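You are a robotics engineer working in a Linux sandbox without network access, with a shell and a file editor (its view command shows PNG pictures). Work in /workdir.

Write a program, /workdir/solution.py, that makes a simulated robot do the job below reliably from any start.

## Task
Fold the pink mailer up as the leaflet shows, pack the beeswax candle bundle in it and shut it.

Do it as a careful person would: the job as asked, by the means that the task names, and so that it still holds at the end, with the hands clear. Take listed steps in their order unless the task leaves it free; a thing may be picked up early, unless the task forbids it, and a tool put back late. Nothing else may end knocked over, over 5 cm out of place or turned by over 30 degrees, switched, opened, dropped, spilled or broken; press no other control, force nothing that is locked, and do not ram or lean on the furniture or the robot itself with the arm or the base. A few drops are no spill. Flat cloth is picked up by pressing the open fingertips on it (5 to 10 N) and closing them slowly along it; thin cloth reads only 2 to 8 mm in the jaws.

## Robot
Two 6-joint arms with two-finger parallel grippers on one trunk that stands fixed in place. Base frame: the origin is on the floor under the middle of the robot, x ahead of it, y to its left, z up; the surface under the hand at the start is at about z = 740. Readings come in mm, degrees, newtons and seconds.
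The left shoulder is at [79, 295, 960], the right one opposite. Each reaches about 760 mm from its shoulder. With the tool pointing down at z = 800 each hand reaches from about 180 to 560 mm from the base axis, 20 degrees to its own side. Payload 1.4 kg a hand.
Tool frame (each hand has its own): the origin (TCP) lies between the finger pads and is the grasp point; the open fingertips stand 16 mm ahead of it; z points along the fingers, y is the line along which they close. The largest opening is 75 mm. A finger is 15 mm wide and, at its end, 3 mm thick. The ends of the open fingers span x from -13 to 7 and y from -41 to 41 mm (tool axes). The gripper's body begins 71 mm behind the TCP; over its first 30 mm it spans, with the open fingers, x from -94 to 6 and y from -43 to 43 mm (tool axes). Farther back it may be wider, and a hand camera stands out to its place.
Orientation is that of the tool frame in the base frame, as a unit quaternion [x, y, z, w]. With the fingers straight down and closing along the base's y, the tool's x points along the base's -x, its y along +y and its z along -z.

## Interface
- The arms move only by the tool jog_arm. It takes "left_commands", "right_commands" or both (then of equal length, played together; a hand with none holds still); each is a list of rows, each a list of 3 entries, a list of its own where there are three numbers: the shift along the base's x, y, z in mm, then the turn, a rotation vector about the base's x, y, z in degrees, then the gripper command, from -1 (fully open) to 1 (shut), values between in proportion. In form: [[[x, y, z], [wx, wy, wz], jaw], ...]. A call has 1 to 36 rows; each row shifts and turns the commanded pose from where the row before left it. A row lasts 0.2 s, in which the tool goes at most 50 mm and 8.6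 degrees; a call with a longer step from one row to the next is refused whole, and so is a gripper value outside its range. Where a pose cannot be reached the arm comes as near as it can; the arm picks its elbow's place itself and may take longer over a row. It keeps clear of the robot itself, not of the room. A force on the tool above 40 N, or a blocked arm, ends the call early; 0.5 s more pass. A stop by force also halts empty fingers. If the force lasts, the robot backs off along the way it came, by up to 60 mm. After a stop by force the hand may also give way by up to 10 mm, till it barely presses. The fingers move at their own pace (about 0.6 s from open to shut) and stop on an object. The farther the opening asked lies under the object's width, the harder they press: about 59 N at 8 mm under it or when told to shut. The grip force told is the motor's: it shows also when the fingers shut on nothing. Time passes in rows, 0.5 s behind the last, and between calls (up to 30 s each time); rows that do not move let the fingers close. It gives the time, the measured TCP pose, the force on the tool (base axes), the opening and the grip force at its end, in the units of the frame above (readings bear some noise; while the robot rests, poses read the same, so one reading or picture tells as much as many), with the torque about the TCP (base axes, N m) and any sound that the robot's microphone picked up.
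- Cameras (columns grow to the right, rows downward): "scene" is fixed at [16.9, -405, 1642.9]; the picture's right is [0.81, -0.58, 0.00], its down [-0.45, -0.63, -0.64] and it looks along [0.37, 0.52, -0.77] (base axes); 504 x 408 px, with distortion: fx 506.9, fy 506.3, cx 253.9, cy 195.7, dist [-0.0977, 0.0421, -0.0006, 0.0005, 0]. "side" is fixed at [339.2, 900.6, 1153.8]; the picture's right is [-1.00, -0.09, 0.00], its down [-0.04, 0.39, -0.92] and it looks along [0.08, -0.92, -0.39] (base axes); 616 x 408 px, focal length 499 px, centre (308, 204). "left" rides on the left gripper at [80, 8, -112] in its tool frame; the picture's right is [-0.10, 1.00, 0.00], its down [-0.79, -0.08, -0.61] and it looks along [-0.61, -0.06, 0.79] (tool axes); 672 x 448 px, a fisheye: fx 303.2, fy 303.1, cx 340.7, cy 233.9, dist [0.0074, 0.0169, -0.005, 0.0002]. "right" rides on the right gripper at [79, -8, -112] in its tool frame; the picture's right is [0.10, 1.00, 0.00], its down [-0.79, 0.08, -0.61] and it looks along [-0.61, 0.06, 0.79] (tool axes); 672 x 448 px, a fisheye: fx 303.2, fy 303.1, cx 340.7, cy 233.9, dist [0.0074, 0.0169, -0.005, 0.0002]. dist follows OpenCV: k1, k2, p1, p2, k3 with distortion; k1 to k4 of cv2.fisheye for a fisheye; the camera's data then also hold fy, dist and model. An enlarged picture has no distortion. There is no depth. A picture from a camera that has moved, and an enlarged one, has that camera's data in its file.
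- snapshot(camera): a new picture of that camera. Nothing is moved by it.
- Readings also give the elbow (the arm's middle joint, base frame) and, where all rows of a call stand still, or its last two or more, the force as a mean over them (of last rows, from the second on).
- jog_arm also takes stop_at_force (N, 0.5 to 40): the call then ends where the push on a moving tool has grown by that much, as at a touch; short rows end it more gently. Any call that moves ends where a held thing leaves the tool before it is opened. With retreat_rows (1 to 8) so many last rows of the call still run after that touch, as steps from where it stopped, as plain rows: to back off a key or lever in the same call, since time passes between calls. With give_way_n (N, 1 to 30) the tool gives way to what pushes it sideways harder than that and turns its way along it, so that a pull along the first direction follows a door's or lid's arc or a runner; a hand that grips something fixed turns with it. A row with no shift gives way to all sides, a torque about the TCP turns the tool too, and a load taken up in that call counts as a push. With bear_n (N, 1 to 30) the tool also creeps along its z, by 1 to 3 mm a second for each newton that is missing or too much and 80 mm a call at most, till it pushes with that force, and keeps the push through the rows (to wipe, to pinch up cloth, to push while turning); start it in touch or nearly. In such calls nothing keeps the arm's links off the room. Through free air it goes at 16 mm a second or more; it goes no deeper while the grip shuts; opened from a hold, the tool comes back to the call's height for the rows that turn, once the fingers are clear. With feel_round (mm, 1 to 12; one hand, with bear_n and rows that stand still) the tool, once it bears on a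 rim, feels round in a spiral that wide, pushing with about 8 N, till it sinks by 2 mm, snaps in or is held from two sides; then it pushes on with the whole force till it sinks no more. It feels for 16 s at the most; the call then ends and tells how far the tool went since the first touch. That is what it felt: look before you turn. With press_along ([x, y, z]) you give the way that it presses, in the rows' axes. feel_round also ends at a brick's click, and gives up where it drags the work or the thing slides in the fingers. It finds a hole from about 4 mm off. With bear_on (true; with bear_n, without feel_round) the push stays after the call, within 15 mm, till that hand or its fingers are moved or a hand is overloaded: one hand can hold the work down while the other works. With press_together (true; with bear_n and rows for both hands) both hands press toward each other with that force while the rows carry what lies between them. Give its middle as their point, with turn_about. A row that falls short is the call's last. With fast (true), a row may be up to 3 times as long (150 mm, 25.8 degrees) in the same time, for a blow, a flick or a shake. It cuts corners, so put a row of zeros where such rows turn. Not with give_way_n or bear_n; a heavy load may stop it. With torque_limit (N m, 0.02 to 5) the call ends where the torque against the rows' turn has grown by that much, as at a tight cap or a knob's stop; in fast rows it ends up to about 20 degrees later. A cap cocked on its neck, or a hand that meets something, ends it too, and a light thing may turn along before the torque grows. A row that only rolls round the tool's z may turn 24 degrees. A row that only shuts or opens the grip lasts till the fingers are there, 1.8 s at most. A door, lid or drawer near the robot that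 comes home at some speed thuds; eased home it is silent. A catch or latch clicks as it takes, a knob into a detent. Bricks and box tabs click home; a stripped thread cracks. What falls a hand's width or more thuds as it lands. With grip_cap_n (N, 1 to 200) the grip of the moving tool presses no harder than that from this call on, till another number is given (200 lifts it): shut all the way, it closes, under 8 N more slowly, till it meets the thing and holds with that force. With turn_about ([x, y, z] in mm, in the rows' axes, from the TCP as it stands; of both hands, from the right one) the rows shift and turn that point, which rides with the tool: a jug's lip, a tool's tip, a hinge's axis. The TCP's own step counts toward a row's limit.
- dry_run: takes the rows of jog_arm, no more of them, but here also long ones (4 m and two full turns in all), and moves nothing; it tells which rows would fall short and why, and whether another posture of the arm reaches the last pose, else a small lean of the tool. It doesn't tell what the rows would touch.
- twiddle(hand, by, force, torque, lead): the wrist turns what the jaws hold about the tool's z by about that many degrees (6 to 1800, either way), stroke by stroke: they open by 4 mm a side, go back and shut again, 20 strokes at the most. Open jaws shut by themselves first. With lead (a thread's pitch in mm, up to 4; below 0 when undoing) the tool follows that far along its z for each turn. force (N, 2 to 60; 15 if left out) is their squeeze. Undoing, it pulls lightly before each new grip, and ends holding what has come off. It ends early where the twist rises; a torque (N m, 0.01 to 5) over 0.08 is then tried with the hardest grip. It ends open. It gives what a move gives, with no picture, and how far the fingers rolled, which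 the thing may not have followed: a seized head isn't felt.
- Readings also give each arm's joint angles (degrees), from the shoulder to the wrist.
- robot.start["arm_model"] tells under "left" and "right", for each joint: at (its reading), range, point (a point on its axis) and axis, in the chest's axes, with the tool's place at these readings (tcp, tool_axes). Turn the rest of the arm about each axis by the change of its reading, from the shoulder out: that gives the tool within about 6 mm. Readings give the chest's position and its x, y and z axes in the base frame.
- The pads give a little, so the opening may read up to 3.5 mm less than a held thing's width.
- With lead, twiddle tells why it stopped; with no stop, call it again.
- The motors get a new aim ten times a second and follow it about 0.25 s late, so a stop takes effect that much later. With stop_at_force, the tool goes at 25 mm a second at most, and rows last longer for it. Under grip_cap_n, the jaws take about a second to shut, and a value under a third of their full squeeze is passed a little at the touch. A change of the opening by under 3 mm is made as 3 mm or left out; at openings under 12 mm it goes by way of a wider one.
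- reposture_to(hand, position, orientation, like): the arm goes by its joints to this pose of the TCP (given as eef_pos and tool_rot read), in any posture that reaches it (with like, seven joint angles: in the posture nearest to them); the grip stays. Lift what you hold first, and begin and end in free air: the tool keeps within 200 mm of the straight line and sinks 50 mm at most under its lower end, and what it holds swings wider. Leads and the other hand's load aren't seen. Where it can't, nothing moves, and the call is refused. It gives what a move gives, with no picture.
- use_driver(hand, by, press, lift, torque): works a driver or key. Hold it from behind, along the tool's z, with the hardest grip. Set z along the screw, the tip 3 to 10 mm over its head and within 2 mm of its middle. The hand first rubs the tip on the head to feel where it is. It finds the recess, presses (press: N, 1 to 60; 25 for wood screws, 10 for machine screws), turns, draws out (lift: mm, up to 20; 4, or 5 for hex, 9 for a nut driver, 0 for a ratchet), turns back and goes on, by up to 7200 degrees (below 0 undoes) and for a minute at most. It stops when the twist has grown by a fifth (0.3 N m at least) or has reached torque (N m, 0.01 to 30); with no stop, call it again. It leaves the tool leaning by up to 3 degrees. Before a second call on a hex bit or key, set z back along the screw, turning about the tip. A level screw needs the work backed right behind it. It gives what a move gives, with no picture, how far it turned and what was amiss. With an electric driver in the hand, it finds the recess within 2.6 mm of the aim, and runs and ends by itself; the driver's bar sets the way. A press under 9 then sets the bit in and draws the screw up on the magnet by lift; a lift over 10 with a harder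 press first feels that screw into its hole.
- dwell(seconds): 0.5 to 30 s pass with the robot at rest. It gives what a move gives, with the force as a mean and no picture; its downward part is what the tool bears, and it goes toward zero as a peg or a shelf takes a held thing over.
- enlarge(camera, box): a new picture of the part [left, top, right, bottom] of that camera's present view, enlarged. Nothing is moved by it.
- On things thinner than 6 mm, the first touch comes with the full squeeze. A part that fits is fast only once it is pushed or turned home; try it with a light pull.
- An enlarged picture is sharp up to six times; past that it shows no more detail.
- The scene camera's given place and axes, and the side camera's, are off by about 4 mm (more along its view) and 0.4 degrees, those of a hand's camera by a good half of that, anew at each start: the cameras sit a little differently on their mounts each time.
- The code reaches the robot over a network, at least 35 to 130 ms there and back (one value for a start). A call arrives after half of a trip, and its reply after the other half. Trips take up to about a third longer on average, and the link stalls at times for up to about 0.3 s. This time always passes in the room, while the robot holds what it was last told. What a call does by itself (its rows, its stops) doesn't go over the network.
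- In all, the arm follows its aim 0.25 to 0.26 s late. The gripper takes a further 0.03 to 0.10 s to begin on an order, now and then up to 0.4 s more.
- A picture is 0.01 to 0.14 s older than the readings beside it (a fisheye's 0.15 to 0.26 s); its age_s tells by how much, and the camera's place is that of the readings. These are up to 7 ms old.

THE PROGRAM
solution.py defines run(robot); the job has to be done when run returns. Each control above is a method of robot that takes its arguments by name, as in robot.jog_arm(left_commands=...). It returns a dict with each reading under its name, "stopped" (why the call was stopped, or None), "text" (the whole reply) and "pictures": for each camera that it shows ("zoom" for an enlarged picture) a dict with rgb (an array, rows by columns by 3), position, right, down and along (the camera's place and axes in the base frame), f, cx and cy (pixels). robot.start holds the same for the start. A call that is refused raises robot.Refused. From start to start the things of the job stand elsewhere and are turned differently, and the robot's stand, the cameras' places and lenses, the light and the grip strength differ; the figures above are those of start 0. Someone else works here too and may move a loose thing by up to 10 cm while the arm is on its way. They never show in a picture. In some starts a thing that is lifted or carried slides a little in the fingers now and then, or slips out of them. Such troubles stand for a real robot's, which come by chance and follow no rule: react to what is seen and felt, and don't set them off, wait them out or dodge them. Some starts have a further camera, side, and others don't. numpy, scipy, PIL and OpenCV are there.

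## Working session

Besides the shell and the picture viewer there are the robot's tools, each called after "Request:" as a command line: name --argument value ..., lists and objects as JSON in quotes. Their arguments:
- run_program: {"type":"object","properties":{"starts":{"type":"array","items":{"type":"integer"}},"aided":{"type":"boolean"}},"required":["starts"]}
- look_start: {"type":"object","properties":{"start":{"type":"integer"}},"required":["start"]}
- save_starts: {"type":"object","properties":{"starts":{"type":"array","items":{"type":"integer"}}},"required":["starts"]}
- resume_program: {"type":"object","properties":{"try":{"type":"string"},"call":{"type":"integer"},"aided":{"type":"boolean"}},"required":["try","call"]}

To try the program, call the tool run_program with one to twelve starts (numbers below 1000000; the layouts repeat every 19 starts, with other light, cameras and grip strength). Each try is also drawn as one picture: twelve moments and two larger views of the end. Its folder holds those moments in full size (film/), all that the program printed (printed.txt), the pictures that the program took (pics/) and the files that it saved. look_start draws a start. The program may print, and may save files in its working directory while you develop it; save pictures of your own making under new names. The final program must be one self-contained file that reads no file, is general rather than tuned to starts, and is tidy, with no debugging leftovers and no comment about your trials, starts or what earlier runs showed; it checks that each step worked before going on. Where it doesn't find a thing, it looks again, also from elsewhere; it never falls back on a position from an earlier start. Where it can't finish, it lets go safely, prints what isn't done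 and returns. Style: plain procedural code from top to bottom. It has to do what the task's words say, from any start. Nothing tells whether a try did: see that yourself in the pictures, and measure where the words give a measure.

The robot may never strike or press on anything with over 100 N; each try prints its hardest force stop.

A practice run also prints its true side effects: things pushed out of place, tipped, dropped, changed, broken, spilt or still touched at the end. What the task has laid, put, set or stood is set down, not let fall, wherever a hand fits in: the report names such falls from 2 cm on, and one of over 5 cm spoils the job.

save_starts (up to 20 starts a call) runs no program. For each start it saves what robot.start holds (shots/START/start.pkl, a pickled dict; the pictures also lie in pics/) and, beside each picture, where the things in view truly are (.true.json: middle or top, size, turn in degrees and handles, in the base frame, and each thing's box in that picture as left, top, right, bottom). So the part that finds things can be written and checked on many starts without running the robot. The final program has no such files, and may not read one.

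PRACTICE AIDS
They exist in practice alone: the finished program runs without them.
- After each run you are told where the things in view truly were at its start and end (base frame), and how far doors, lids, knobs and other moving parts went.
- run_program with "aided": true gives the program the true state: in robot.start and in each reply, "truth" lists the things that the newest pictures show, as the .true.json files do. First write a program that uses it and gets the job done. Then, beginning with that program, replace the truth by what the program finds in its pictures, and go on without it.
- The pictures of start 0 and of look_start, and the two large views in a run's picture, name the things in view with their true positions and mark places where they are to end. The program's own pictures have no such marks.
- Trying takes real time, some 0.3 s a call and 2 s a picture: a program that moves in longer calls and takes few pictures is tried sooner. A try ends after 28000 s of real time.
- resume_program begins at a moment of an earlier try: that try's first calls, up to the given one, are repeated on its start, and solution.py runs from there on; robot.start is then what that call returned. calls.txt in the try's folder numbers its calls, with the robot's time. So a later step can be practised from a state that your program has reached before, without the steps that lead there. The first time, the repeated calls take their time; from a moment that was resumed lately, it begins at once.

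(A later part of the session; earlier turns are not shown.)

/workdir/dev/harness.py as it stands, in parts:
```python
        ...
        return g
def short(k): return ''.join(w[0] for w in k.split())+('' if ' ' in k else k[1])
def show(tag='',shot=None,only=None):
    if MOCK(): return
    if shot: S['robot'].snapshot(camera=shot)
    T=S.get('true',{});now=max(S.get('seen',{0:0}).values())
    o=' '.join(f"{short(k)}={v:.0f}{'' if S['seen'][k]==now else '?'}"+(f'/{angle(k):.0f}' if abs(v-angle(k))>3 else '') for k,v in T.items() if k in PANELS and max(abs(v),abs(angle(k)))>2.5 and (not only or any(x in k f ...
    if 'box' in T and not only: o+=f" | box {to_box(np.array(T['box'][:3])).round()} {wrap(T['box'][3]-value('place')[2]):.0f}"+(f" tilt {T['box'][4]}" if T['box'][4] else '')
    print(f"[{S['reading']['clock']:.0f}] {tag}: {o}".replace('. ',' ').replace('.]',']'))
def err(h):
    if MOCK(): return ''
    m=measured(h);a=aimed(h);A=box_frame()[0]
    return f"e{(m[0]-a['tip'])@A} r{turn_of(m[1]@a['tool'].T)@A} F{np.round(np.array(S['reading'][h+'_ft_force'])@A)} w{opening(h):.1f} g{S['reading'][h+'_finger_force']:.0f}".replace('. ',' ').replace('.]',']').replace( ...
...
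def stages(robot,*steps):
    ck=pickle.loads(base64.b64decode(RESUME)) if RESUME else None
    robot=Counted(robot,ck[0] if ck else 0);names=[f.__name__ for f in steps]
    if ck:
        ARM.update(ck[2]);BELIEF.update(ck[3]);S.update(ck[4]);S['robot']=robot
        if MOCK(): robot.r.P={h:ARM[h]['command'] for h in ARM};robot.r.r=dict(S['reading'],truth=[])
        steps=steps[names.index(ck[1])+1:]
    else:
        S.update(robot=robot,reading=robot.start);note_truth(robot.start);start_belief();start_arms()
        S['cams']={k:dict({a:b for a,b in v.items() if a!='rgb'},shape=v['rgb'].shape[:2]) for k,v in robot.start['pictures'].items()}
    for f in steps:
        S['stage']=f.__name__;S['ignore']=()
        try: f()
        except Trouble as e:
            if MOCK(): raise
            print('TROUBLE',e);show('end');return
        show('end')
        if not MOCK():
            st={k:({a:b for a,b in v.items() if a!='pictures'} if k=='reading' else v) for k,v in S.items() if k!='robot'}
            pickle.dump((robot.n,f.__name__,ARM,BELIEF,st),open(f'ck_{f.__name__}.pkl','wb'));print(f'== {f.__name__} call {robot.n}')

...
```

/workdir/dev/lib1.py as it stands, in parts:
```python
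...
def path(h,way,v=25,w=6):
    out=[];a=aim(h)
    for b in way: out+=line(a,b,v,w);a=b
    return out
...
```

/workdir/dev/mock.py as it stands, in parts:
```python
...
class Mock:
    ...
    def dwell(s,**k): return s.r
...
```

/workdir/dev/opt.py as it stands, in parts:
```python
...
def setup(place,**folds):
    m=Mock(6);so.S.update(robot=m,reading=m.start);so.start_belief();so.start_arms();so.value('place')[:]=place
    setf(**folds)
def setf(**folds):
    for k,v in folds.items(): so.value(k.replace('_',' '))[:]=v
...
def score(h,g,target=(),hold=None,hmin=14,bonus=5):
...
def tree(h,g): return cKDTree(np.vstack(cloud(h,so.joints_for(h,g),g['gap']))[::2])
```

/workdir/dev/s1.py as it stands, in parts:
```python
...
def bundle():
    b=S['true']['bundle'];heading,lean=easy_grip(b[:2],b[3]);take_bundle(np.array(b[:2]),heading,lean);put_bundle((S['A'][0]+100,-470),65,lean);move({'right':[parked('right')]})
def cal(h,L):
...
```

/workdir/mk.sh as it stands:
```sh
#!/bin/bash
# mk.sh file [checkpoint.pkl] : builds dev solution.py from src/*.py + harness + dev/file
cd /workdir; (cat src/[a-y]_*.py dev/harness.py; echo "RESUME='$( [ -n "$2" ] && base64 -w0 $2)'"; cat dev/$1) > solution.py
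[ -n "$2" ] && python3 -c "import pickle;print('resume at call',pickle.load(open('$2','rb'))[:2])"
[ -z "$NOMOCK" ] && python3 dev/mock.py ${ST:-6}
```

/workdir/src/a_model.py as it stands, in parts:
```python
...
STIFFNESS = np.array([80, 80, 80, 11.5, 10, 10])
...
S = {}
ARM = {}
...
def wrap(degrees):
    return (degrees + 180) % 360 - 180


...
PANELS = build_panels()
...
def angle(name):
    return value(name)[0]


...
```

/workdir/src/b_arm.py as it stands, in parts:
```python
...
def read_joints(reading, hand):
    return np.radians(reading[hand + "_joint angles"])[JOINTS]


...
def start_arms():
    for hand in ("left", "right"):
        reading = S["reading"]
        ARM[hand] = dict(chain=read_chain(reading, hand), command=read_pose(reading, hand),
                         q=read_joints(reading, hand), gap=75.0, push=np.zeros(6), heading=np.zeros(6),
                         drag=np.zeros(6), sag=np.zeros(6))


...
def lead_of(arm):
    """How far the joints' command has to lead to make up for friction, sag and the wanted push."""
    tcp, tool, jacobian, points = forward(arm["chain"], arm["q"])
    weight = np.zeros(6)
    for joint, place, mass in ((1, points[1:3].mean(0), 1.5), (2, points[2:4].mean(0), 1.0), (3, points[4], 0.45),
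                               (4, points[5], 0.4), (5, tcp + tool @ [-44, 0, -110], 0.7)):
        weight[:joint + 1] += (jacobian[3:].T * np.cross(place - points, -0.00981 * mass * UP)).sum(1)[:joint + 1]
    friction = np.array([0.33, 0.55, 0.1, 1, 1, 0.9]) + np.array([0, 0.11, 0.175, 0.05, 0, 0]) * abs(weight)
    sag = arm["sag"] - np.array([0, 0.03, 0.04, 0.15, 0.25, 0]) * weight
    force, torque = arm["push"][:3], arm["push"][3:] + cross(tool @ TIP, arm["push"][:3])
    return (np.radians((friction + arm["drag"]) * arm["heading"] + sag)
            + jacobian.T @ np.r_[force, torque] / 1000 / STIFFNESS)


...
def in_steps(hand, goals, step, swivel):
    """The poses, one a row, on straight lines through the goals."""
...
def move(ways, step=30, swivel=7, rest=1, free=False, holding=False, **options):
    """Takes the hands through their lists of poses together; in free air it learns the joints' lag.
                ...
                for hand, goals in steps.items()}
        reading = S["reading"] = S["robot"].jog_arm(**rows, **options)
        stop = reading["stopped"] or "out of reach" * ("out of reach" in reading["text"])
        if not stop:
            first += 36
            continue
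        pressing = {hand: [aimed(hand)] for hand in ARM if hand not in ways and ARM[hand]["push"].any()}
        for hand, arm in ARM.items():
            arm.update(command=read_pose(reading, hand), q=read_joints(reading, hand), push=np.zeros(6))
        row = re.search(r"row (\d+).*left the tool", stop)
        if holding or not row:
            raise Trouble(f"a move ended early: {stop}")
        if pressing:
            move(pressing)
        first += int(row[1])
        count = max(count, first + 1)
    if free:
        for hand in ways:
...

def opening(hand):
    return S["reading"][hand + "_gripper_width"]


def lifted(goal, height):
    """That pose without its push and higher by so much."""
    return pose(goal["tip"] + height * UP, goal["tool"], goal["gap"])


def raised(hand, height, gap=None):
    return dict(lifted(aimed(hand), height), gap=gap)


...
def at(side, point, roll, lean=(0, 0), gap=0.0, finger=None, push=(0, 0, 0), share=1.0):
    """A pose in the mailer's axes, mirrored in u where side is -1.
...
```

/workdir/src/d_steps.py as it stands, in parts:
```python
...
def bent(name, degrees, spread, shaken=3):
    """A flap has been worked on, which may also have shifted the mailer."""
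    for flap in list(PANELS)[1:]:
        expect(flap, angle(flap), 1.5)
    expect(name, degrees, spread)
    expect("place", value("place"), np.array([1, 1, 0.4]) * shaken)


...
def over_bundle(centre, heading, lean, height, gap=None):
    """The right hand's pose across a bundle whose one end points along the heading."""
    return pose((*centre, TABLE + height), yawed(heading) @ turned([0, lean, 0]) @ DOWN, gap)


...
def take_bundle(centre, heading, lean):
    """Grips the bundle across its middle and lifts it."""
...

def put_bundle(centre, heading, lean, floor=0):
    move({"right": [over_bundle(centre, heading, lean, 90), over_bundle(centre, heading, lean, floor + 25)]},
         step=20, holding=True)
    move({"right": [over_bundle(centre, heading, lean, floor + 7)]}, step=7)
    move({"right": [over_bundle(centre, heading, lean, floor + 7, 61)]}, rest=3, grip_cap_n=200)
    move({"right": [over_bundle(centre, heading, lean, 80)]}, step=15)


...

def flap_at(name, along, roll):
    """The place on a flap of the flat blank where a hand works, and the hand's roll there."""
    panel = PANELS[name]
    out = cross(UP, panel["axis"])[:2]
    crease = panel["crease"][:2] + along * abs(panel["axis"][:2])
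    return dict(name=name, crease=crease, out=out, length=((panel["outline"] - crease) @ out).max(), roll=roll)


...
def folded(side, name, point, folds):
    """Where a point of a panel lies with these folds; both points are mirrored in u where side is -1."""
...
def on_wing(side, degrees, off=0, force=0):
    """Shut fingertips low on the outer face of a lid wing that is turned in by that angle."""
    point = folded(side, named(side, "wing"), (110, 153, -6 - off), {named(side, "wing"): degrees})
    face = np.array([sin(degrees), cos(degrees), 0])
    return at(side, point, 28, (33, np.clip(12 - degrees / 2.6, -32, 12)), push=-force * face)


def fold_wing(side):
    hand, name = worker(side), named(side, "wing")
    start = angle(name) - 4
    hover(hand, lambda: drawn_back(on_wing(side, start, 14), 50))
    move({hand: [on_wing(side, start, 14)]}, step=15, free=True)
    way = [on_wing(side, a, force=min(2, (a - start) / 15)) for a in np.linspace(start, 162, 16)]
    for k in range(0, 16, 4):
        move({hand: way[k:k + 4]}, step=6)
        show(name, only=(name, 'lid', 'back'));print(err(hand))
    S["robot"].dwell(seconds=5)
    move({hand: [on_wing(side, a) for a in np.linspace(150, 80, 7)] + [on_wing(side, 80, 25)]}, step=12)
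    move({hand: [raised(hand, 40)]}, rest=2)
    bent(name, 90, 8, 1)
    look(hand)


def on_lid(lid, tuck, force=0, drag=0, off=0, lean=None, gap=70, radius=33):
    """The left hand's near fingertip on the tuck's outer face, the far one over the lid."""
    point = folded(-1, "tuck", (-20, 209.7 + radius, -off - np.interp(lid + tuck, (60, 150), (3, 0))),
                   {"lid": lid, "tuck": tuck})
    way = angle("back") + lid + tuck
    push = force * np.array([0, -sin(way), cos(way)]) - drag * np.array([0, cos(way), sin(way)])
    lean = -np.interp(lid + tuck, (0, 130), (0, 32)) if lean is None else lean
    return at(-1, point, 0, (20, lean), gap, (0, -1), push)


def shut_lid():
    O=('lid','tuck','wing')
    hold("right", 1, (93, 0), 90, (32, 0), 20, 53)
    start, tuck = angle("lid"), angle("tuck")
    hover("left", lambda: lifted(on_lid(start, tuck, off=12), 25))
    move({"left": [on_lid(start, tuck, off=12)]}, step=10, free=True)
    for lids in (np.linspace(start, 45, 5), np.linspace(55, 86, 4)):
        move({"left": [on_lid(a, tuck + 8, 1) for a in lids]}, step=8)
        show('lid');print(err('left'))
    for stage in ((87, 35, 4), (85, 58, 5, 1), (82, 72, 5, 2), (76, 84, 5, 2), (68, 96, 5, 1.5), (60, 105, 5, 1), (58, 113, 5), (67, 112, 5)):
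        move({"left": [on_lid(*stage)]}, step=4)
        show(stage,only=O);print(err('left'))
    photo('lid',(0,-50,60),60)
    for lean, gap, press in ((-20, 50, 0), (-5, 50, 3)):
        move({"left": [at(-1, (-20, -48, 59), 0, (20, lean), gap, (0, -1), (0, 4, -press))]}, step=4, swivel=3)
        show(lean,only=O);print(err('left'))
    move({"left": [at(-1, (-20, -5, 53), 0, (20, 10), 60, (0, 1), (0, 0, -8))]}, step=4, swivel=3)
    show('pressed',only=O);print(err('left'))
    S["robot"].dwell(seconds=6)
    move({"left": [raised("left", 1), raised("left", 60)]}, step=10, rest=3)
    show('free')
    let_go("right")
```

```bash
cd /workdir && python3 - <<'E'
s=open('src/d_steps.py').read()
old=s[s.index("def put_bundle"):s.index("def flap_at")]
s=s.replace(old,'''def put_bundle(grip):
    """Lowers the bundle to where the hand has that pose, and lets go."""
    move({"right": [lifted(grip, 80), lifted(grip, 18)]}, step=20, holding=True)
    move({"right": [grip]}, step=6)
    move({"right": [dict(grip, gap=60)]}, rest=3, grip_cap_n=200)
    move({"right": [raised("right", 75)]}, step=15)


def pack(centre, yaw):
    take_bundle(centre, 65 + wrap(2 * (yaw - 65)) / 2, -20)
    move({"right": [at(1, (u, -40, 90), 180, (20, -6), None) for u in (200, 0)]}, step=20, holding=True)
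    put_bundle(at(1, (0, -1, 10), 180, (20, -6), None))
    move({"right": [at(1, (u, -45, 110), 180, (20, -6), None) for u in (0, 150)]}, step=20)


''')
s=s.replace("return at(-1, point, 0, (20, lean)","return at(-1, point, 30, (20, lean)").replace("(-20, -48, 59), 0,","(-20, -48, 59), 30,").replace("(-20, -5, 53), 0,","(-40, -5, 53), 30,")
open('src/d_steps.py','w').write(s)
s=open('dev/s1.py').read()
s=s.replace("put_bundle((S['A'][0]+100,-470),65,lean)","put_bundle(over_bundle((S['A'][0]+100,-470),65,lean,7))")
open('dev/s1.py','w').write(s)
E
./mk.sh s1.py runs/081_start6/ck_click2.pkl
```

```text
resume at call (310, 'click2')
wing2: l lid 6 tip[-63 42 101]@[-87 50 113]; r front 4 tip[ 37 -15  2]@[ 77 -51 52]; r right top 4 tip[ 37 -15  2]@[86 -8 56]; r right inner 4 tip[ 37 -15  2]@[84 -7 54]
wing1: r lid 6 tip[ 63 42 101]@[ 85 49 111]
packing: r tuck 0 tip[ 0 -1 28]@[-19 55 201]; r front 2 tip[ 0 -1 10]@[ 23 -53 54]
closing: l joint 2 J4[ 18 96 221]UNREACH closing left [ 36.4 103.3 222.1] None
```

```bash
cd /workdir && cat > /tmp/o2.py <<'E'
import sys;sys.path.insert(0,'/workdir/dev')
from opt import *
import itertools
def both(k,**f):
    setf(**{k+'_'+a:b for a,b in f.items()})
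setup((380,0,-90),front=89,back=89,tuck=5,lid=0)
for k in ('left','right'): both(k,front_ear=90,back_ear=90,outer=90,top=88,inner=92,wing=92)
res={}
for v,lu,lv,u in itertools.product((0,5,10,15,20),(12,20,28),(-8,-12,-16,-20),(0,5)):
    res[v,lu,lv,u]=min(score('right',so.at(1,(u,v,z),180,(lu,lv),60)) for z in (12,30,55,85))
for k in sorted(res,key=lambda k:-res[k][0])[:6]: print(k,res[k][1])
H=so.at(1,(93,0,55),90,(32,0));print(score('right',H,target=('right top','right outer','right inner')));T=tree('right',H)
for lid,tuck in ((0,5),(20,13),(45,13),(86,13),(85,58),(76,84),(58,113),(67,112)):
    setf(lid=lid,tuck=tuck);res={}
    for u,roll,lu,lv in itertools.product((-20,0),(20,35,180,160),(10,20,30,40),(0,-10,-20,-30,-38)):
        if tuck>50 and lv>-30: continue
        res[u,roll,lu,lv]=score('left',so.at(-1,so.folded(-1,'tuck',(u,243,-3),{}),roll,(lu,lv),70,(0,-1)),target=('tuck',),hold=T,hmin=25,bonus=8)
    print(lid,tuck,[(k,res[k][1]) for k in sorted(res,key=lambda k:-res[k][0])[:3]])
    print('    ',[(k,res[k][1]) for k in res if k in((-20,35,30,-30),(-20,35,20,-30),(-20,35,30,-10))])
E
time python3 /tmp/o2.py
```

```text
(10, 20, -12, 0) tuck:3 front:4 lid:6
(10, 20, -12, 5) tuck:3 front:4 lid:6
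(15, 12, -16, 5) front:3 lid:6 back:7
(10, 12, -16, 5) front:2 left wing:9 lid:11
(15, 12, -16, 0) front:3 left wing:5 lid:6
(5, 12, -12, 5) front:2 tuck:6 left wing:9
(np.float64(14.023200564842211), 'right wing:13 lid:14 right back ear:14')
0 5 [((-20, 160, 10, -38), 'tuck:19 lid:30 hands:33'), ((0, 160, 10, -38), 'tuck:19 lid:30 J4:57'), ((0, 180, 10, -38), 'tuck:18 lid:31 J4:57')]
     [((-20, 35, 20, -30), 'tuck:11 J6:30 lid:32'), ((-20, 35, 30, -10), 'tuck:9 lid:30 J6:33'), ((-20, 35, 30, -30), 'tuck:8 J6:30 lid:31')]
20 13 [((0, 160, 20, 0), 'tuck:21 J4:22 lid:32'), ((0, 160, 10, -10), 'tuck:21 J4:24 lid:32'), ((-20, 160, 10, -20), 'tuck:20 lid:32 J4:35')]
     [((-20, 35, 20, -30), 'tuck:13 J6:26 lid:31'), ((-20, 35, 30, -10), 'tuck:14 lid:29 J6:29'), ((-20, 35, 30, -30), 'tuck:10 J6:26 lid:30')]
45 13 [((-20, 160, 20, 0), 'tuck:26 lid:33 J4:36'), ((0, 160, 20, 0), 'tuck:26 lid:33 J4:37'), ((-20, 160, 10, -10), 'tuck:25 lid:33 J4:35')]
     [((-20, 35, 20, -30), 'tuck:18 J6:22 hands:28'), ((-20, 35, 30, -10), 'tuck:20 hands:23 J6:25'), ((-20, 35, 30, -30), 'tuck:15 J6:22 lid:29')]
86 13 [((0, 160, 30, -20), 'front:29 J3:46 left wing:47'), ((0, 160, 40, -20), 'front:29 J3:38 left wing:40'), ((0, 160, 30, -30), 'front:29 beam:38 J3:38')]
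     [((-20, 35, 20, -30), 'beam:-4 J6:17 front:24'), ((-20, 35, 30, -10), 'left wing:20 J6:22 front:23'), ((-20, 35, 30, -30), 'beam:-4 J6:19 front:24')]
85 58 [((0, 180, 20, -30), 'front:17 hands:29 tuck:31'), ((-20, 180, 30, -30), 'front:17 tuck:29 hands:32'), ((0, 180, 30, -30), 'front:17 tuck:29 J3:39')]
     [((-20, 35, 20, -30), 'beam:2 front:13 hands:18'), ((-20, 35, 30, -30), 'beam:0 front:10 left outer:10')]
76 84 [((0, 180, 10, -38), 'front:7 hands:19 lid:21'), ((0, 180, 20, -38), 'front:6 lid:19 beam:30'), ((0, 160, 10, -38), 'front:7 lid:13 hands:30')]
     [((-20, 35, 20, -30), 'front:2 lid:11 beam:13'), ((-20, 35, 30, -30), 'lid:1 front:2 left wing:8')]
58 113 [((0, 180, 20, -38), 'front:24 lid:24 tuck:28'), ((0, 180, 40, -38), 'front:24 lid:24 tuck:26'), ((0, 180, 30, -38), 'front:23 lid:24 tuck:27')]
     [((-20, 35, 20, -30), 'lid:5 tuck:11 left wing:13'), ((-20, 35, 30, -30), 'lid:0 left wing:3 tuck:8')]
67 112 [((0, 180, 20, -30), 'front:10 lid:18 hands:21'), ((0, 180, 20, -38), 'front:10 lid:22 tuck:26'), ((0, 180, 10, -38), 'front:10 hands:10 lid:22')]
     [((-20, 35, 20, -30), 'lid:0 tuck:8 front:8'), ((-20, 35, 30, -30), 'lid:0 left wing:1 tuck:8')]
real	0m3.875s
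user	0m3.975s
sys	0m0.071s
```

```bash
cd /workdir && python3 - <<'E'
s=open('src/d_steps.py').read()
s=s.replace("180, (20, -6), None)","180, (20, -12), None)").replace("(0, -1, 10)","(0, 10, 12)")
s=s.replace("return at(-1, point, 30, (20, lean)","return at(-1, point, 180, (20, lean)").replace("(-20, 209.7 + radius","(0, 209.7 + radius")
s=s.replace("(-20, -48, 59), 30,","(0, -48, 59), 180,").replace("(-40, -5, 53), 30,","(0, -5, 53), 180,").replace("(0, 130), (0, 32))","(0, 130), (20, 33))")
s=s.replace("(32, 0), 20, 53)","(32, 0), 23, 53)")
open('src/d_steps.py','w').write(s)
E
./mk.sh s1.py runs/081_start6/ck_click2.pkl
```

```text
resume at call (310, 'click2')
mock ok 776
wing2: l lid 6 tip[-63 42 101]@[-87 50 113]; r front 4 tip[ 37 -15  2]@[ 77 -51 52]; r right top 4 tip[ 37 -15  2]@[86 -8 56]; r right inner 4 tip[ 37 -15  2]@[84 -7 54]
wing1: r lid 6 tip[ 63 42 101]@[ 85 49 111]
packing: r lid 7 tip[ 0 10 12]@[29 48 77]; r tuck 0 tip[ 0 10 12]@[-21 57 202]; r front 4 tip[ 0 10 12]@[ 25 -53 56]
closing: hands 34 [347  6 799][384 -87 795]
```

Request:
resume_program --try "081_start6" --call 310 --aided true

```text
start 6: the program ran to its end; ended at 709 s after 36 calls; force stops 0; side effects: mailer is still touched; picture: runs/082_start6/film.png
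truly, at the start (base frame, mm): pink mailer middle [323.0, 268.0, 741.0], turned -90.0 degrees; beeswax candle bundle middle [485.0, -208.0, 757.0], turned -54.0 degrees; pink mailer inside top [327.0, 268.0, 743.0], turned -90.0 degrees; pink mailer front wall middle [244.0, 267.0, 741.0], turned to 0.0 degrees (shut 90.0, open 0.0); pink mailer left front ear middle [244.0, 383.0, 741.0], turned to -0.0 degrees (shut 90.0, open 0.0); pink mailer left outer wall middle [322.0, 389.0, 741.0], turned to -0.0 degrees (shut 90.0, open 0.0); pink mailer back wall middle [403.0, 268.0, 741.0], turned to -0.0 degrees (shut 90.0, open 0.0); pink mailer right front ear middle [246.0, 151.0, 741.0], turned to -0.0 degrees (shut 90.0, open 0.0); pink mailer left wall top middle [322.0, 418.0, 741.0], turned to 0.0 degrees (shut 90.0, open 0.0); pink mailer right outer wall middle [324.0, 146.0, 741.0], turned to -0.0 degrees (shut 90.0, open 0.0); pink mailer left back ear middle [400.0, 384.0, 741.0], turned to 0.0 degrees (shut 90.0, open 0.0); pink mailer left inner wall middle [322.0, 446.0, 741.0], turned to 0.0 degrees (shut 90.0, open 0.0); pink mailer right wall top middle [324.0, 117.0, 741.0], turned to 0.0 degrees (shut 90.0, open 0.0); pink mailer right back ear middle [402.0, 152.0, 741.0], turned to 0.0 degrees (shut 90.0, open 0.0); pink mailer right inner wall middle [324.0, 89.0, 741.0], turned to 0.0 degrees (shut 90.0, open 0.0); pink mailer lid middle [481.0, 269.0, 741.0], turned to -0.0 degrees (shut 90.0, open 0.0)
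truly, at the end (base frame, mm): pink mailer middle [384.0, 4.0, 741.0], turned -90.0 degrees; beeswax candle bundle middle [398.0, -467.0, 757.0], turned 63.0 degrees; pink mailer inside top [388.0, 4.0, 743.0], turned -90.0 degrees; pink mailer front wall middle [330.0, 4.0, 767.0], turned to 89.5 degrees (shut 90.0, open 0.0); pink mailer left inner wall middle [384.0, 93.0, 768.0], turned to 94.0 degrees (shut 90.0, open 0.0); pink mailer left front ear middle [353.0, 96.0, 766.0], turned to 89.5 degrees (shut 90.0, open 0.0); pink mailer left outer wall middle [384.0, 100.0, 767.0], turned to 89.4 degrees (shut 90.0, open 0.0); pink mailer right lid wing middle [424.0, -83.0, 847.0], turned to 81.9 degrees (shut 90.0, open 0.0); pink mailer left wall top middle [384.0, 97.0, 793.0], turned to 85.2 degrees (shut 90.0, open 0.0); pink mailer left back ear middle [415.0, 97.0, 766.0], turned to 89.5 degrees (shut 90.0, open 0.0); pink mailer back wall middle [439.0, 4.0, 767.0], turned to 89.1 degrees (shut 90.0, open 0.0); pink mailer lid middle [441.0, 4.0, 845.0], turned to -1.5 degrees (shut 90.0, open 0.0); pink mailer right wall top middle [385.0, -89.0, 793.0], turned to 85.6 degrees (shut 90.0, open 0.0); pink mailer right inner wall middle [385.0, -85.0, 768.0], turned to 93.5 degrees (shut 90.0, open 0.0); pink mailer left lid wing middle [431.0, 104.0, 847.0], turned to 31.8 degrees (shut 90.0, open 0.0); pink mailer right front ear middle [354.0, -89.0, 766.0], turned to 89.5 degrees (shut 90.0, open 0.0)
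truly, parts that move: pink mailer front wall turns from 90 (shut) to 0 (open) degrees: 0 at the start, 0 to 89.5 on the way, 89.5 at the end; pink mailer left front ear turns from 90 (shut) to 0 (open) degrees: -0 at the start, -12.7 to 154.1 on the way, 89.5 at the end; pink mailer left outer wall turns from 90 (shut) to 0 (open) degrees: -0 at the start, -0 to 90.5 on the way, 89.4 at the end; pink mailer back wall turns from 90 (shut) to 0 (open) degrees: -0 at the start, -0 to 91.5 on the way, 89.1 at the end; pink mailer right front ear turns from 90 (shut) to 0 (open) degrees: -0 at the start, -0 to 89.5 on the way, 89.5 at the end; pink mailer left wall top turns from 90 (shut) to 0 (open) degrees: 0 at the start, 0 to 98.8 on the way, 85.2 at the end; pink mailer right outer wall turns from 90 (shut) to 0 (open) degrees: -0 at the start, -0 to 89.5 on the way, 89.4 at the end; pink mailer left back ear turns from 90 (shut) to 0 (open) degrees: 0 at the start, -0.7 to 153.7 on the way, 89.5 at the end
hold e[ 2.1 -1.8 -0.8] r[-0.4 -0.5 -0.1] F[ 3 -3 19] w0.0 g41
[653] left wing: ba=92 lbe=90 rbe=90 li=4/0 lw=9/0
e[-0.2 0.6 2.4] r[ 0.3 -0.2 0.2] F[-1 7 -0] w0.0 g44
[654] left wing: ba=92 lbe=90 rbe=90 li=6/0 lw=33/0
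e[-7.7 9.8 3.6] r[1.7 0.7 1.2] F[-4 6 -2] w0.0 g44
[656] left wing: ba=92 lbe=90 rbe=90 li=5/0 lw=53/0
e[-15.6 17.8  3.8] r[2.4 2 4 ] F[-6 6 -2] w0.0 g43
[658] left wing: ba=91 lbe=90 rbe=90 lw=58/0
e[-23.6 22.3  2.5] r[2.9 2.3 5.5] F[-9 -3 3] w0.0 g44
[668] end: fr=89 lfe=90 lo=90 ba=91 rfe=90? lt=85 ro=90 lbe=90? li=94 rt=86 rbe=90 ri=94 lw=32 rw=24 tu=-6? | box [2 0 1] -1
== wing2 call 328
hold e[-3.7 -4.4 -1.1] r[-0.7 0.9 0.2] F[-3 -2 21] w0.0 g43
[694] right wing: ba=91 lbe=90 rbe=90 li=3 rw=53/24
e[-1.4 -1.2 4.7] r[-0.2 0.5 0.1] F[ 2 6 -2] w0.0 g41
[696] right wing: ba=91 lbe=90 rbe=90 li=3? rw=86/24
e[-0.8 2.6 2.8] r[0.4 0.1 0.2] F[ 2 6 -2] w0.0 g41
[697] right wing: ba=90 lbe=90 rbe=90 rw=121/24
e[-0.9 6.5 6 ] r[ 1  0.5 -0 ] F[ 3 -2 2] w0.0 g41
[699] right wing: ba=89 lbe=89 rbe=89 li=-4/1 rw=140/24
e[ 3.1 2.2 -1.4] r[ 0.1 -0.4 -0.7] F[ 3 -6 2] w0.0 g41
[709] end: fr=90 lfe=90 lo=89 ba=89 rfe=90 lt=85 ro=89? lbe=90 li=94 rt=86 rbe=89? ri=94 lw=32 rw=82 tu=-5? | box [1 0 1] -0
== wing1 call 346
TROUBLE wings
[709] end: fr=90 lfe=90 lo=89 ba=89 rfe=90 lt=85 ro=89? lbe=90 li=94 rt=86 rbe=89? ri=94 lw=32 rw=82 tu=-5? | box [1 0 1] -0
```

```bash
cd /workdir && python3 - <<'E'
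s=open('src/b_arm.py').read()
s=s.replace("drag=np.zeros(6), sag=np.zeros(6))","drag=np.zeros(6), sag=np.zeros(6), strain=np.zeros(6))")
s=s.replace('''    return (np.radians((friction + arm["drag"]) * arm["heading"] + sag)
''','''    return (np.radians((friction + arm["drag"]) * arm["heading"] + sag) + arm["strain"]
''')
s=s.replace('''def opening(hand):''','''def steer(hand, goals, step=5, limit=6):
    """Follows the poses closely against a load of up to so many newtons more than their push.

    After each short step the lag of the soft joints is added to their command, till the hand is next eased.
    """
    arm = ARM[hand]
    most = limit * np.array([0.5, 0.5, 0.4, 0.2, 0.2, 0.06]) / STIFFNESS
    for goal in in_steps(hand, goals, step, 5):
        move({hand: [goal]}, rest=0)
        arm["strain"] = np.clip(arm["strain"] + 0.7 * (arm["q"] - read_joints(S["reading"], hand)), -most, most)


def ease(hand):
    ARM[hand]["strain"] = np.zeros(6)


def opening(hand):''')
s=s.replace('q=read_joints(reading, hand), push=np.zeros(6))\n        row','q=read_joints(reading, hand), push=np.zeros(6),\n                       strain=np.zeros(6))\n        row')
open('src/b_arm.py','w').write(s)
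s=open('src/d_steps.py').read()
s=s.replace("(110, 153, -6 - off)","(112, 153, -6 - off)")
old=s[s.index("    way = [on_wing(side, a, force"):s.index("    move({hand: [raised(hand, 40)]}, rest=2)\n    bent(name, 90")]
s=s.replace(old,'''    way = [on_wing(side, a, force=min(3, (a - start) / 12)) for a in np.linspace(start, 172, 20)]
    for k in range(0, 20, 5):
        steer(hand, way[k:k + 5], 6)
        show(name, only=(name, 'lid'));print(err(hand),np.degrees(ARM[hand]['strain']))
    S["robot"].dwell(seconds=5)
    ease(hand)
    move({hand: [on_wing(side, a) for a in np.linspace(150, 80, 7)] + [on_wing(side, 80, 25)]}, step=12)
''')
s=s.replace('''        move({"left": [on_lid(*stage)]}, step=4)
        show(stage,only=O);print(err('left'))''','''        steer("left", [on_lid(*stage)], 5, 4)
        show(stage,only=O[:2]);print(err('left'),np.degrees(ARM['left']['strain']))''')
s=s.replace('''        move({"left": [at(-1, (0, -48, 59), 180, (20, lean), gap, (0, -1), (0, 4, -press))]}, step=4, swivel=3)''','''        steer("left", [at(-1, (0, -48, 59), 180, (20, lean), gap, (0, -1), (0, 4, -press))], 5, 4)''')
s=s.replace('''    move({"left": [at(-1, (0, -5, 53)''','''    ease("left")
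    move({"left": [at(-1, (0, -5, 53)''')
open('src/d_steps.py','w').write(s)
s=open('dev/harness.py').read()
s=s.replace("S['robot']=robot\n","S['robot']=robot\n        for h in ARM: ARM[h].setdefault('strain',np.zeros(6))\n")
s=s.replace("if k in PANELS and max(abs(v),abs(angle(k)))>2.5 and (not only or any(x in k for x in only)))","if k in PANELS and max(abs(v),abs(angle(k)))>2.5 and (any(x in k for x in only) if only else abs(v-90)>7 or abs(v-angle(k))>3 or 'wing' in k or k in('lid','tuck')))")
s=s.replace("def short(k): return","def short(k): return 'lid' if k=='lid' else")
open('dev/harness.py','w').write(s)
E
./mk.sh s1.py runs/081_start6/ck_click2.pkl | head -1; python3 dev/mock.py 6 2>&1 | head -1
```

```text
resume at call (310, 'click2')
mock ok 806Exception ignored on flushing sys.stdout:
BrokenPipeError: [Errno 32] Broken pipe
```

Request:
resume_program --try "081_start6" --call 310 --aided true

```text
start 6: the program ran to its end; ended at 835 s after 130 calls; force stops 0; side effects: mailer flap is still touched; picture: runs/083_start6/film.png
truly, at the start (base frame, mm): pink mailer middle [323.0, 268.0, 741.0], turned -90.0 degrees; beeswax candle bundle middle [485.0, -208.0, 757.0], turned -54.0 degrees; pink mailer inside top [327.0, 268.0, 743.0], turned -90.0 degrees; pink mailer front wall middle [244.0, 267.0, 741.0], turned to 0.0 degrees (shut 90.0, open 0.0); pink mailer left front ear middle [244.0, 383.0, 741.0], turned to -0.0 degrees (shut 90.0, open 0.0); pink mailer left outer wall middle [322.0, 389.0, 741.0], turned to -0.0 degrees (shut 90.0, open 0.0); pink mailer back wall middle [403.0, 268.0, 741.0], turned to -0.0 degrees (shut 90.0, open 0.0); pink mailer right front ear middle [246.0, 151.0, 741.0],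 turned to -0.0 degrees (shut 90.0, open 0.0); pink mailer left wall top middle [322.0, 418.0, 741.0], turned to 0.0 degrees (shut 90.0, open 0.0); pink mailer right outer wall middle [324.0, 146.0, 741.0], turned to -0.0 degrees (shut 90.0, open 0.0); pink mailer left back ear middle [400.0, 384.0, 741.0], turned to 0.0 degrees (shut 90.0, open 0.0); pink mailer left inner wall middle [322.0, 446.0, 741.0], turned to 0.0 degrees (shut 90.0, open 0.0); pink mailer right wall top middle [324.0, 117.0, 741.0], turned to 0.0 degrees (shut 90.0, open 0.0); pink mailer right back ear middle [402.0, 152.0, 741.0], turned to 0.0 degrees (shut 90.0, open 0.0); pink mailer right inner wall middle [324.0, 89.0, 741.0], turned to 0.0 degrees (shut 90.0, open 0.0); pink mailer lid middle [481.0, 269.0, 741.0], turned to -0.0 degrees (shut 90.0, open 0.0)
truly, at the end (base frame, mm): pink mailer middle [389.0, 7.0, 741.0], turned -91.0 degrees; beeswax candle bundle middle [379.0, -458.0, 757.0], turned 75.0 degrees; pink mailer inside top [393.0, 7.0, 743.0], turned -91.0 degrees; pink mailer tuck flap middle [334.0, 8.0, 857.0], turned to 13.3 degrees (shut 90.0, open 0.0); pink mailer lid middle [398.0, 7.0, 821.0], turned to 55.7 degrees (shut 90.0, open 0.0); pink mailer front wall middle [335.0, 8.0, 767.0], turned to 90.6 degrees (shut 90.0, open 0.0); pink mailer left lid wing middle [388.0, 92.0, 807.0], turned to 88.1 degrees (shut 90.0, open 0.0); pink mailer right lid wing middle [385.0, -78.0, 807.0], turned to 87.6 degrees (shut 90.0, open 0.0); pink mailer left wall top middle [390.0, 100.0, 793.0], turned to 85.2 degrees (shut 90.0, open 0.0); pink mailer right wall top middle [387.0, -86.0, 793.0], turned to 85.6 degrees (shut 90.0, open 0.0); pink mailer back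 wall middle [442.0, 6.0, 767.0], turned to 91.1 degrees (shut 90.0, open 0.0); pink mailer left inner wall middle [390.0, 96.0, 768.0], turned to 93.9 degrees (shut 90.0, open 0.0); pink mailer right inner wall middle [387.0, -82.0, 768.0], turned to 93.6 degrees (shut 90.0, open 0.0); pink mailer left outer wall middle [390.0, 103.0, 767.0], turned to 89.5 degrees (shut 90.0, open 0.0); pink mailer right outer wall middle [387.0, -89.0, 767.0], turned to 89.5 degrees (shut 90.0, open 0.0); pink mailer left back ear middle [420.0, 99.0, 765.0], turned to 89.5 degrees (shut 90.0, open 0.0)
truly, parts that move: pink mailer front wall turns from 90 (shut) to 0 (open) degrees: 0 at the start, 0 to 91.6 on the way, 90.6 at the end; pink mailer left front ear turns from 90 (shut) to 0 (open) degrees: -0 at the start, -0 to 89.5 on the way, 89.5 at the end; pink mailer left outer wall turns from 90 (shut) to 0 (open) degrees: -0 at the start, -0 to 89.5 on the way, 89.5 at the end; pink mailer back wall turns from 90 (shut) to 0 (open) degrees: -0 at the start, -0 to 91.6 on the way, 91.1 at the end; pink mailer right front ear turns from 90 (shut) to 0 (open) degrees: -0 at the start, -0 to 89.5 on the way, 89.5 at the end; pink mailer left wall top turns from 90 (shut) to 0 (open) degrees: 0 at the start, 0 to 85.2 on the way, 85.2 at the end; pink mailer right outer wall turns from 90 (shut) to 0 (open) degrees: -0 at the start, -0 to 90.5 on the way, 89.5 at the end; pink mailer left back ear turns from 90 (shut) to 0 (open) degrees: 0 at the start, 0 to 89.5 on the way, 89.5 at the end
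] end: lw=88 rw=24 tu=-6? | box [ 2 -0  1] -0
== wing2 call 346
hold e[-4.7 -4.9 -1 ] r[-0.9 0.7 0.1] F[-4 -5 23] w0.0 g44
[709] right wing: lid=3/-1 rw=51/24
e[-3 -0.5 2.3] r[0.1 0.5 0.1] F[ 1 6 -1] w0.0 g41 [-0.2 -0.1  0.3 -1.2  0.8  0.1]
[713] right wing: lid=3/-1 rw=84/24
e[ 3.2 -0.6 -1.6] r[ 0 -0.5 -0.7] F[ 2 4 -1] w0.0 g41 [ 0.3 -0.1  0.5  0.  -0.  -0.1]
[717] right wing: rw=126/24
e[ 0.6 2.8 -1 ] r[ 0.7 -0.1 -0.4] F[ 3 -5 2] w0.0 g41 [ 0.1  0.2 -0.2  1.5  0.2 -0.3]
[721] right wing: lid=-4 rw=148/24
e[ 3.3 -1.3 -2.5] r[-0.6 -0.6 -0.5] F[ 3 -5 2] w0.0 g41 [ 0.6  0.3  0.   1.6 -1.  -0.3]
[731] end: lw=88 rw=88 tu=-6? | box [2 0 1] -0
== wing1 call 382
bundle grip 0.0
(379.0, -458.0, 757.0, 75.0)
[770] end: lw=88 rw=88 tu=-6 | box [2 0 1] -0
== packing call 394
hold e[ 5.4 -3.6 -8.4] r[-0.6 -1.8 -0.3] F[ 2 1 25] w0.0 g46
[789] lid: lid=37/-2 lw=88 rw=88 tu=17/-6 | box [1 0 1] -0
e[-3  4  3.7] r[0.9 0.1 0.5] F[3 5 2] w69.8 g0
[793] lid: lid=82/-2 lw=88 rw=89 tu=17/-6 | box [1 0 1] -0
e[-3  0.3 -1.1] r[-0  0.2 0.5] F[0 1 3] w69.8 g0
[797] (87, 35, 4): lid=86/-2 tu=37/-6
e[-3.3 1.2 0.7] r[0.3 0.6 0.7] F[-2 -1 6] w69.8 g0 [ 0.4 -0.1 -0.2 -1.7 -0.9 -0.9]
[799] (85, 58, 5, 1): lid=86/-2 tu=48/-6
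e[-3.6 -1.5 3.4] r[ 0.9 1.5 -0.5] F[-4 -9 11] w70.1 g1 [-0.   0.6 -0.5 -2.6 -2.6  0.2]
[801] (82, 72, 5, 2): lid=86/-2 tu=53/-6
e[-3.5 -4.5 -0.2] r[-0.8 1.3 -0.7] F[ -9 -14 12] w70.1 g1 [-0.6  1.4 -0.8 -4.  -3.2  1. ]
[803] (76, 84, 5, 2): lid=86/-2 tu=55/-6
e[-4.7 -3.8 -7 ] r[-1.7 0.6 -0.1] F[-5 -9 -2] w70.3 g2 [-0.3  1.1 -1.1 -4.  -1.1  1.1]
[806] (68, 96, 5, 1.5): lid=74/-2 tu=16/-6
e[16.6 25.8 26.3] r[ 6.1 -4.8 1.7] F[-0 -0 -3] w69.8 g0 [ 0.4  0.6  0.4  0.6 -2.1  0.9]
[808] (60, 105, 5, 1): lid=80/-2 tu=16/-6
e[ 0.3 1.5 -0.2] r[ 0.4 -0  0.1] F[ 1 -1 -2] w69.8 g0 [ 0.9  0.9  1.1  4.  -4.3  1.4]
[810] (58, 113, 5): lid=80/-2 tu=16/-6
e[-0.6 -3.2 -3.9] r[-1  0 -0.5] F[-1 -2 -1] w69.8 g0 [ 0.9  0.7  0.7  3.9 -3.7  1.4]
[813] (67, 112, 5): lid=87/-2 tu=16/-6
e[-1.1 -1.8 -1.3] r[-0.8 0.1 0.1] F[ 0 -2 4] w70.1 g0 [ 1.   0.5  0.5  2.3 -1.6  1.1]
[817] -20: lid=86/-2 lw=89 rw=89 tu=16/-6
e[5.1 3.1 3.1] r[ 0.5 -1.4 -0.2] F[-3 -1 2] w49.9 g0
[819] -5: lid=87/-2 lw=89 rw=89 tu=15/-6
e[ 2.6 -1.8 -2.5] r[-0.3 -0.4 -0.2] F[-3 -4 3] w49.9 g0
[821] pressed: lid=87/-2 lw=89 rw=89 tu=14/-6
e[ 1.5 9.5 -0.1] r[ 2.4 0.4 -0 ] F[-3 -3 8] w60.0 g0
[831] free: lid=56/-2 lw=88 rw=89 tu=13/-6 | box [1 6 1] -2
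[835] end: lid=56/-2 lw=88 rw=88 tu=13/-6 | box [-0  6  1] -2
== closing call 440
```

```bash
cd /workdir && head -12 runs/083_start6/printed.txt | cut -c1-150; ls runs/083_start6/film; python3 - <<'E'
import cv2,glob,numpy as np
a=cv2.imread('runs/083_start6/ph_lid.png');f=cv2.imread('runs/083_start6/film.png')
print(a.shape,f.shape)
b=f[600:,:]
a=cv2.resize(a,(500,500));b=cv2.resize(b,None,fx=.8,fy=.8)
o=np.zeros((820,1024,3),'u1');o[:500,:500]=a;o[500:500+b.shape[0],:b.shape[1]]=b
cv2.imwrite('m.png',o)
E
```

```text
hold e[ 2.1 -2.7 -0.5] r[-0.7 -0.7 -0.2] F[ 3 -3 20] w0.0 g41
[657] left wing: lid=4/0 lw=11/1
e[0.4 2.8 0.1] r[ 0.5 -0 -0.1] F[-1 7 -1] w0.0 g43 [-0.2 -0.1  0.2 -0.4  0.6  0.2]
[661] left wing: lw=92/1
e[ 4.5 -14.9 -3 ] r[-2.6 -0.5 -1.8] F[-2 4 -2] w0.0 g44 [-0.2  0.2 -0.1 -0.8  0.1  0.1]
[665] left wing: lid=-3 lw=126/1
e[-0.9 5.6 4.9] r[ 1.6 -0.3 0.4] F[-3 -4 2] w0.0 g44 [ 0.1  0.3 -0.1  0.8  0.7 -0. ]
[669] left wing: lid=-4/0 lw=149/1
e[-4.3 -2.3 -3.7] r[-0.9 0.7 0.8] F[-4 -6 1] w0.0 g44 [ 0.7  0.4 -0.2  1.5 -1.8 -0.2]
[679] end: lw=88 rw=24 tu=-6? | box [ 2 -0  1] -0
== wing2 call 346
hold e[-4.7 -4.9 -1 ] r[-0.9 0.7 0.1] F[-4 -5 23] w0.0 g44
00_625s.png
01_658s.png
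02_658s.png
03_693s.png
04_693s.png
05_730s.png
06_730s.png
07_770s.png
08_770s.png
09_811s.png
10_811s.png
11_835s.png
(408, 616, 3) (1000, 1280, 3)
```

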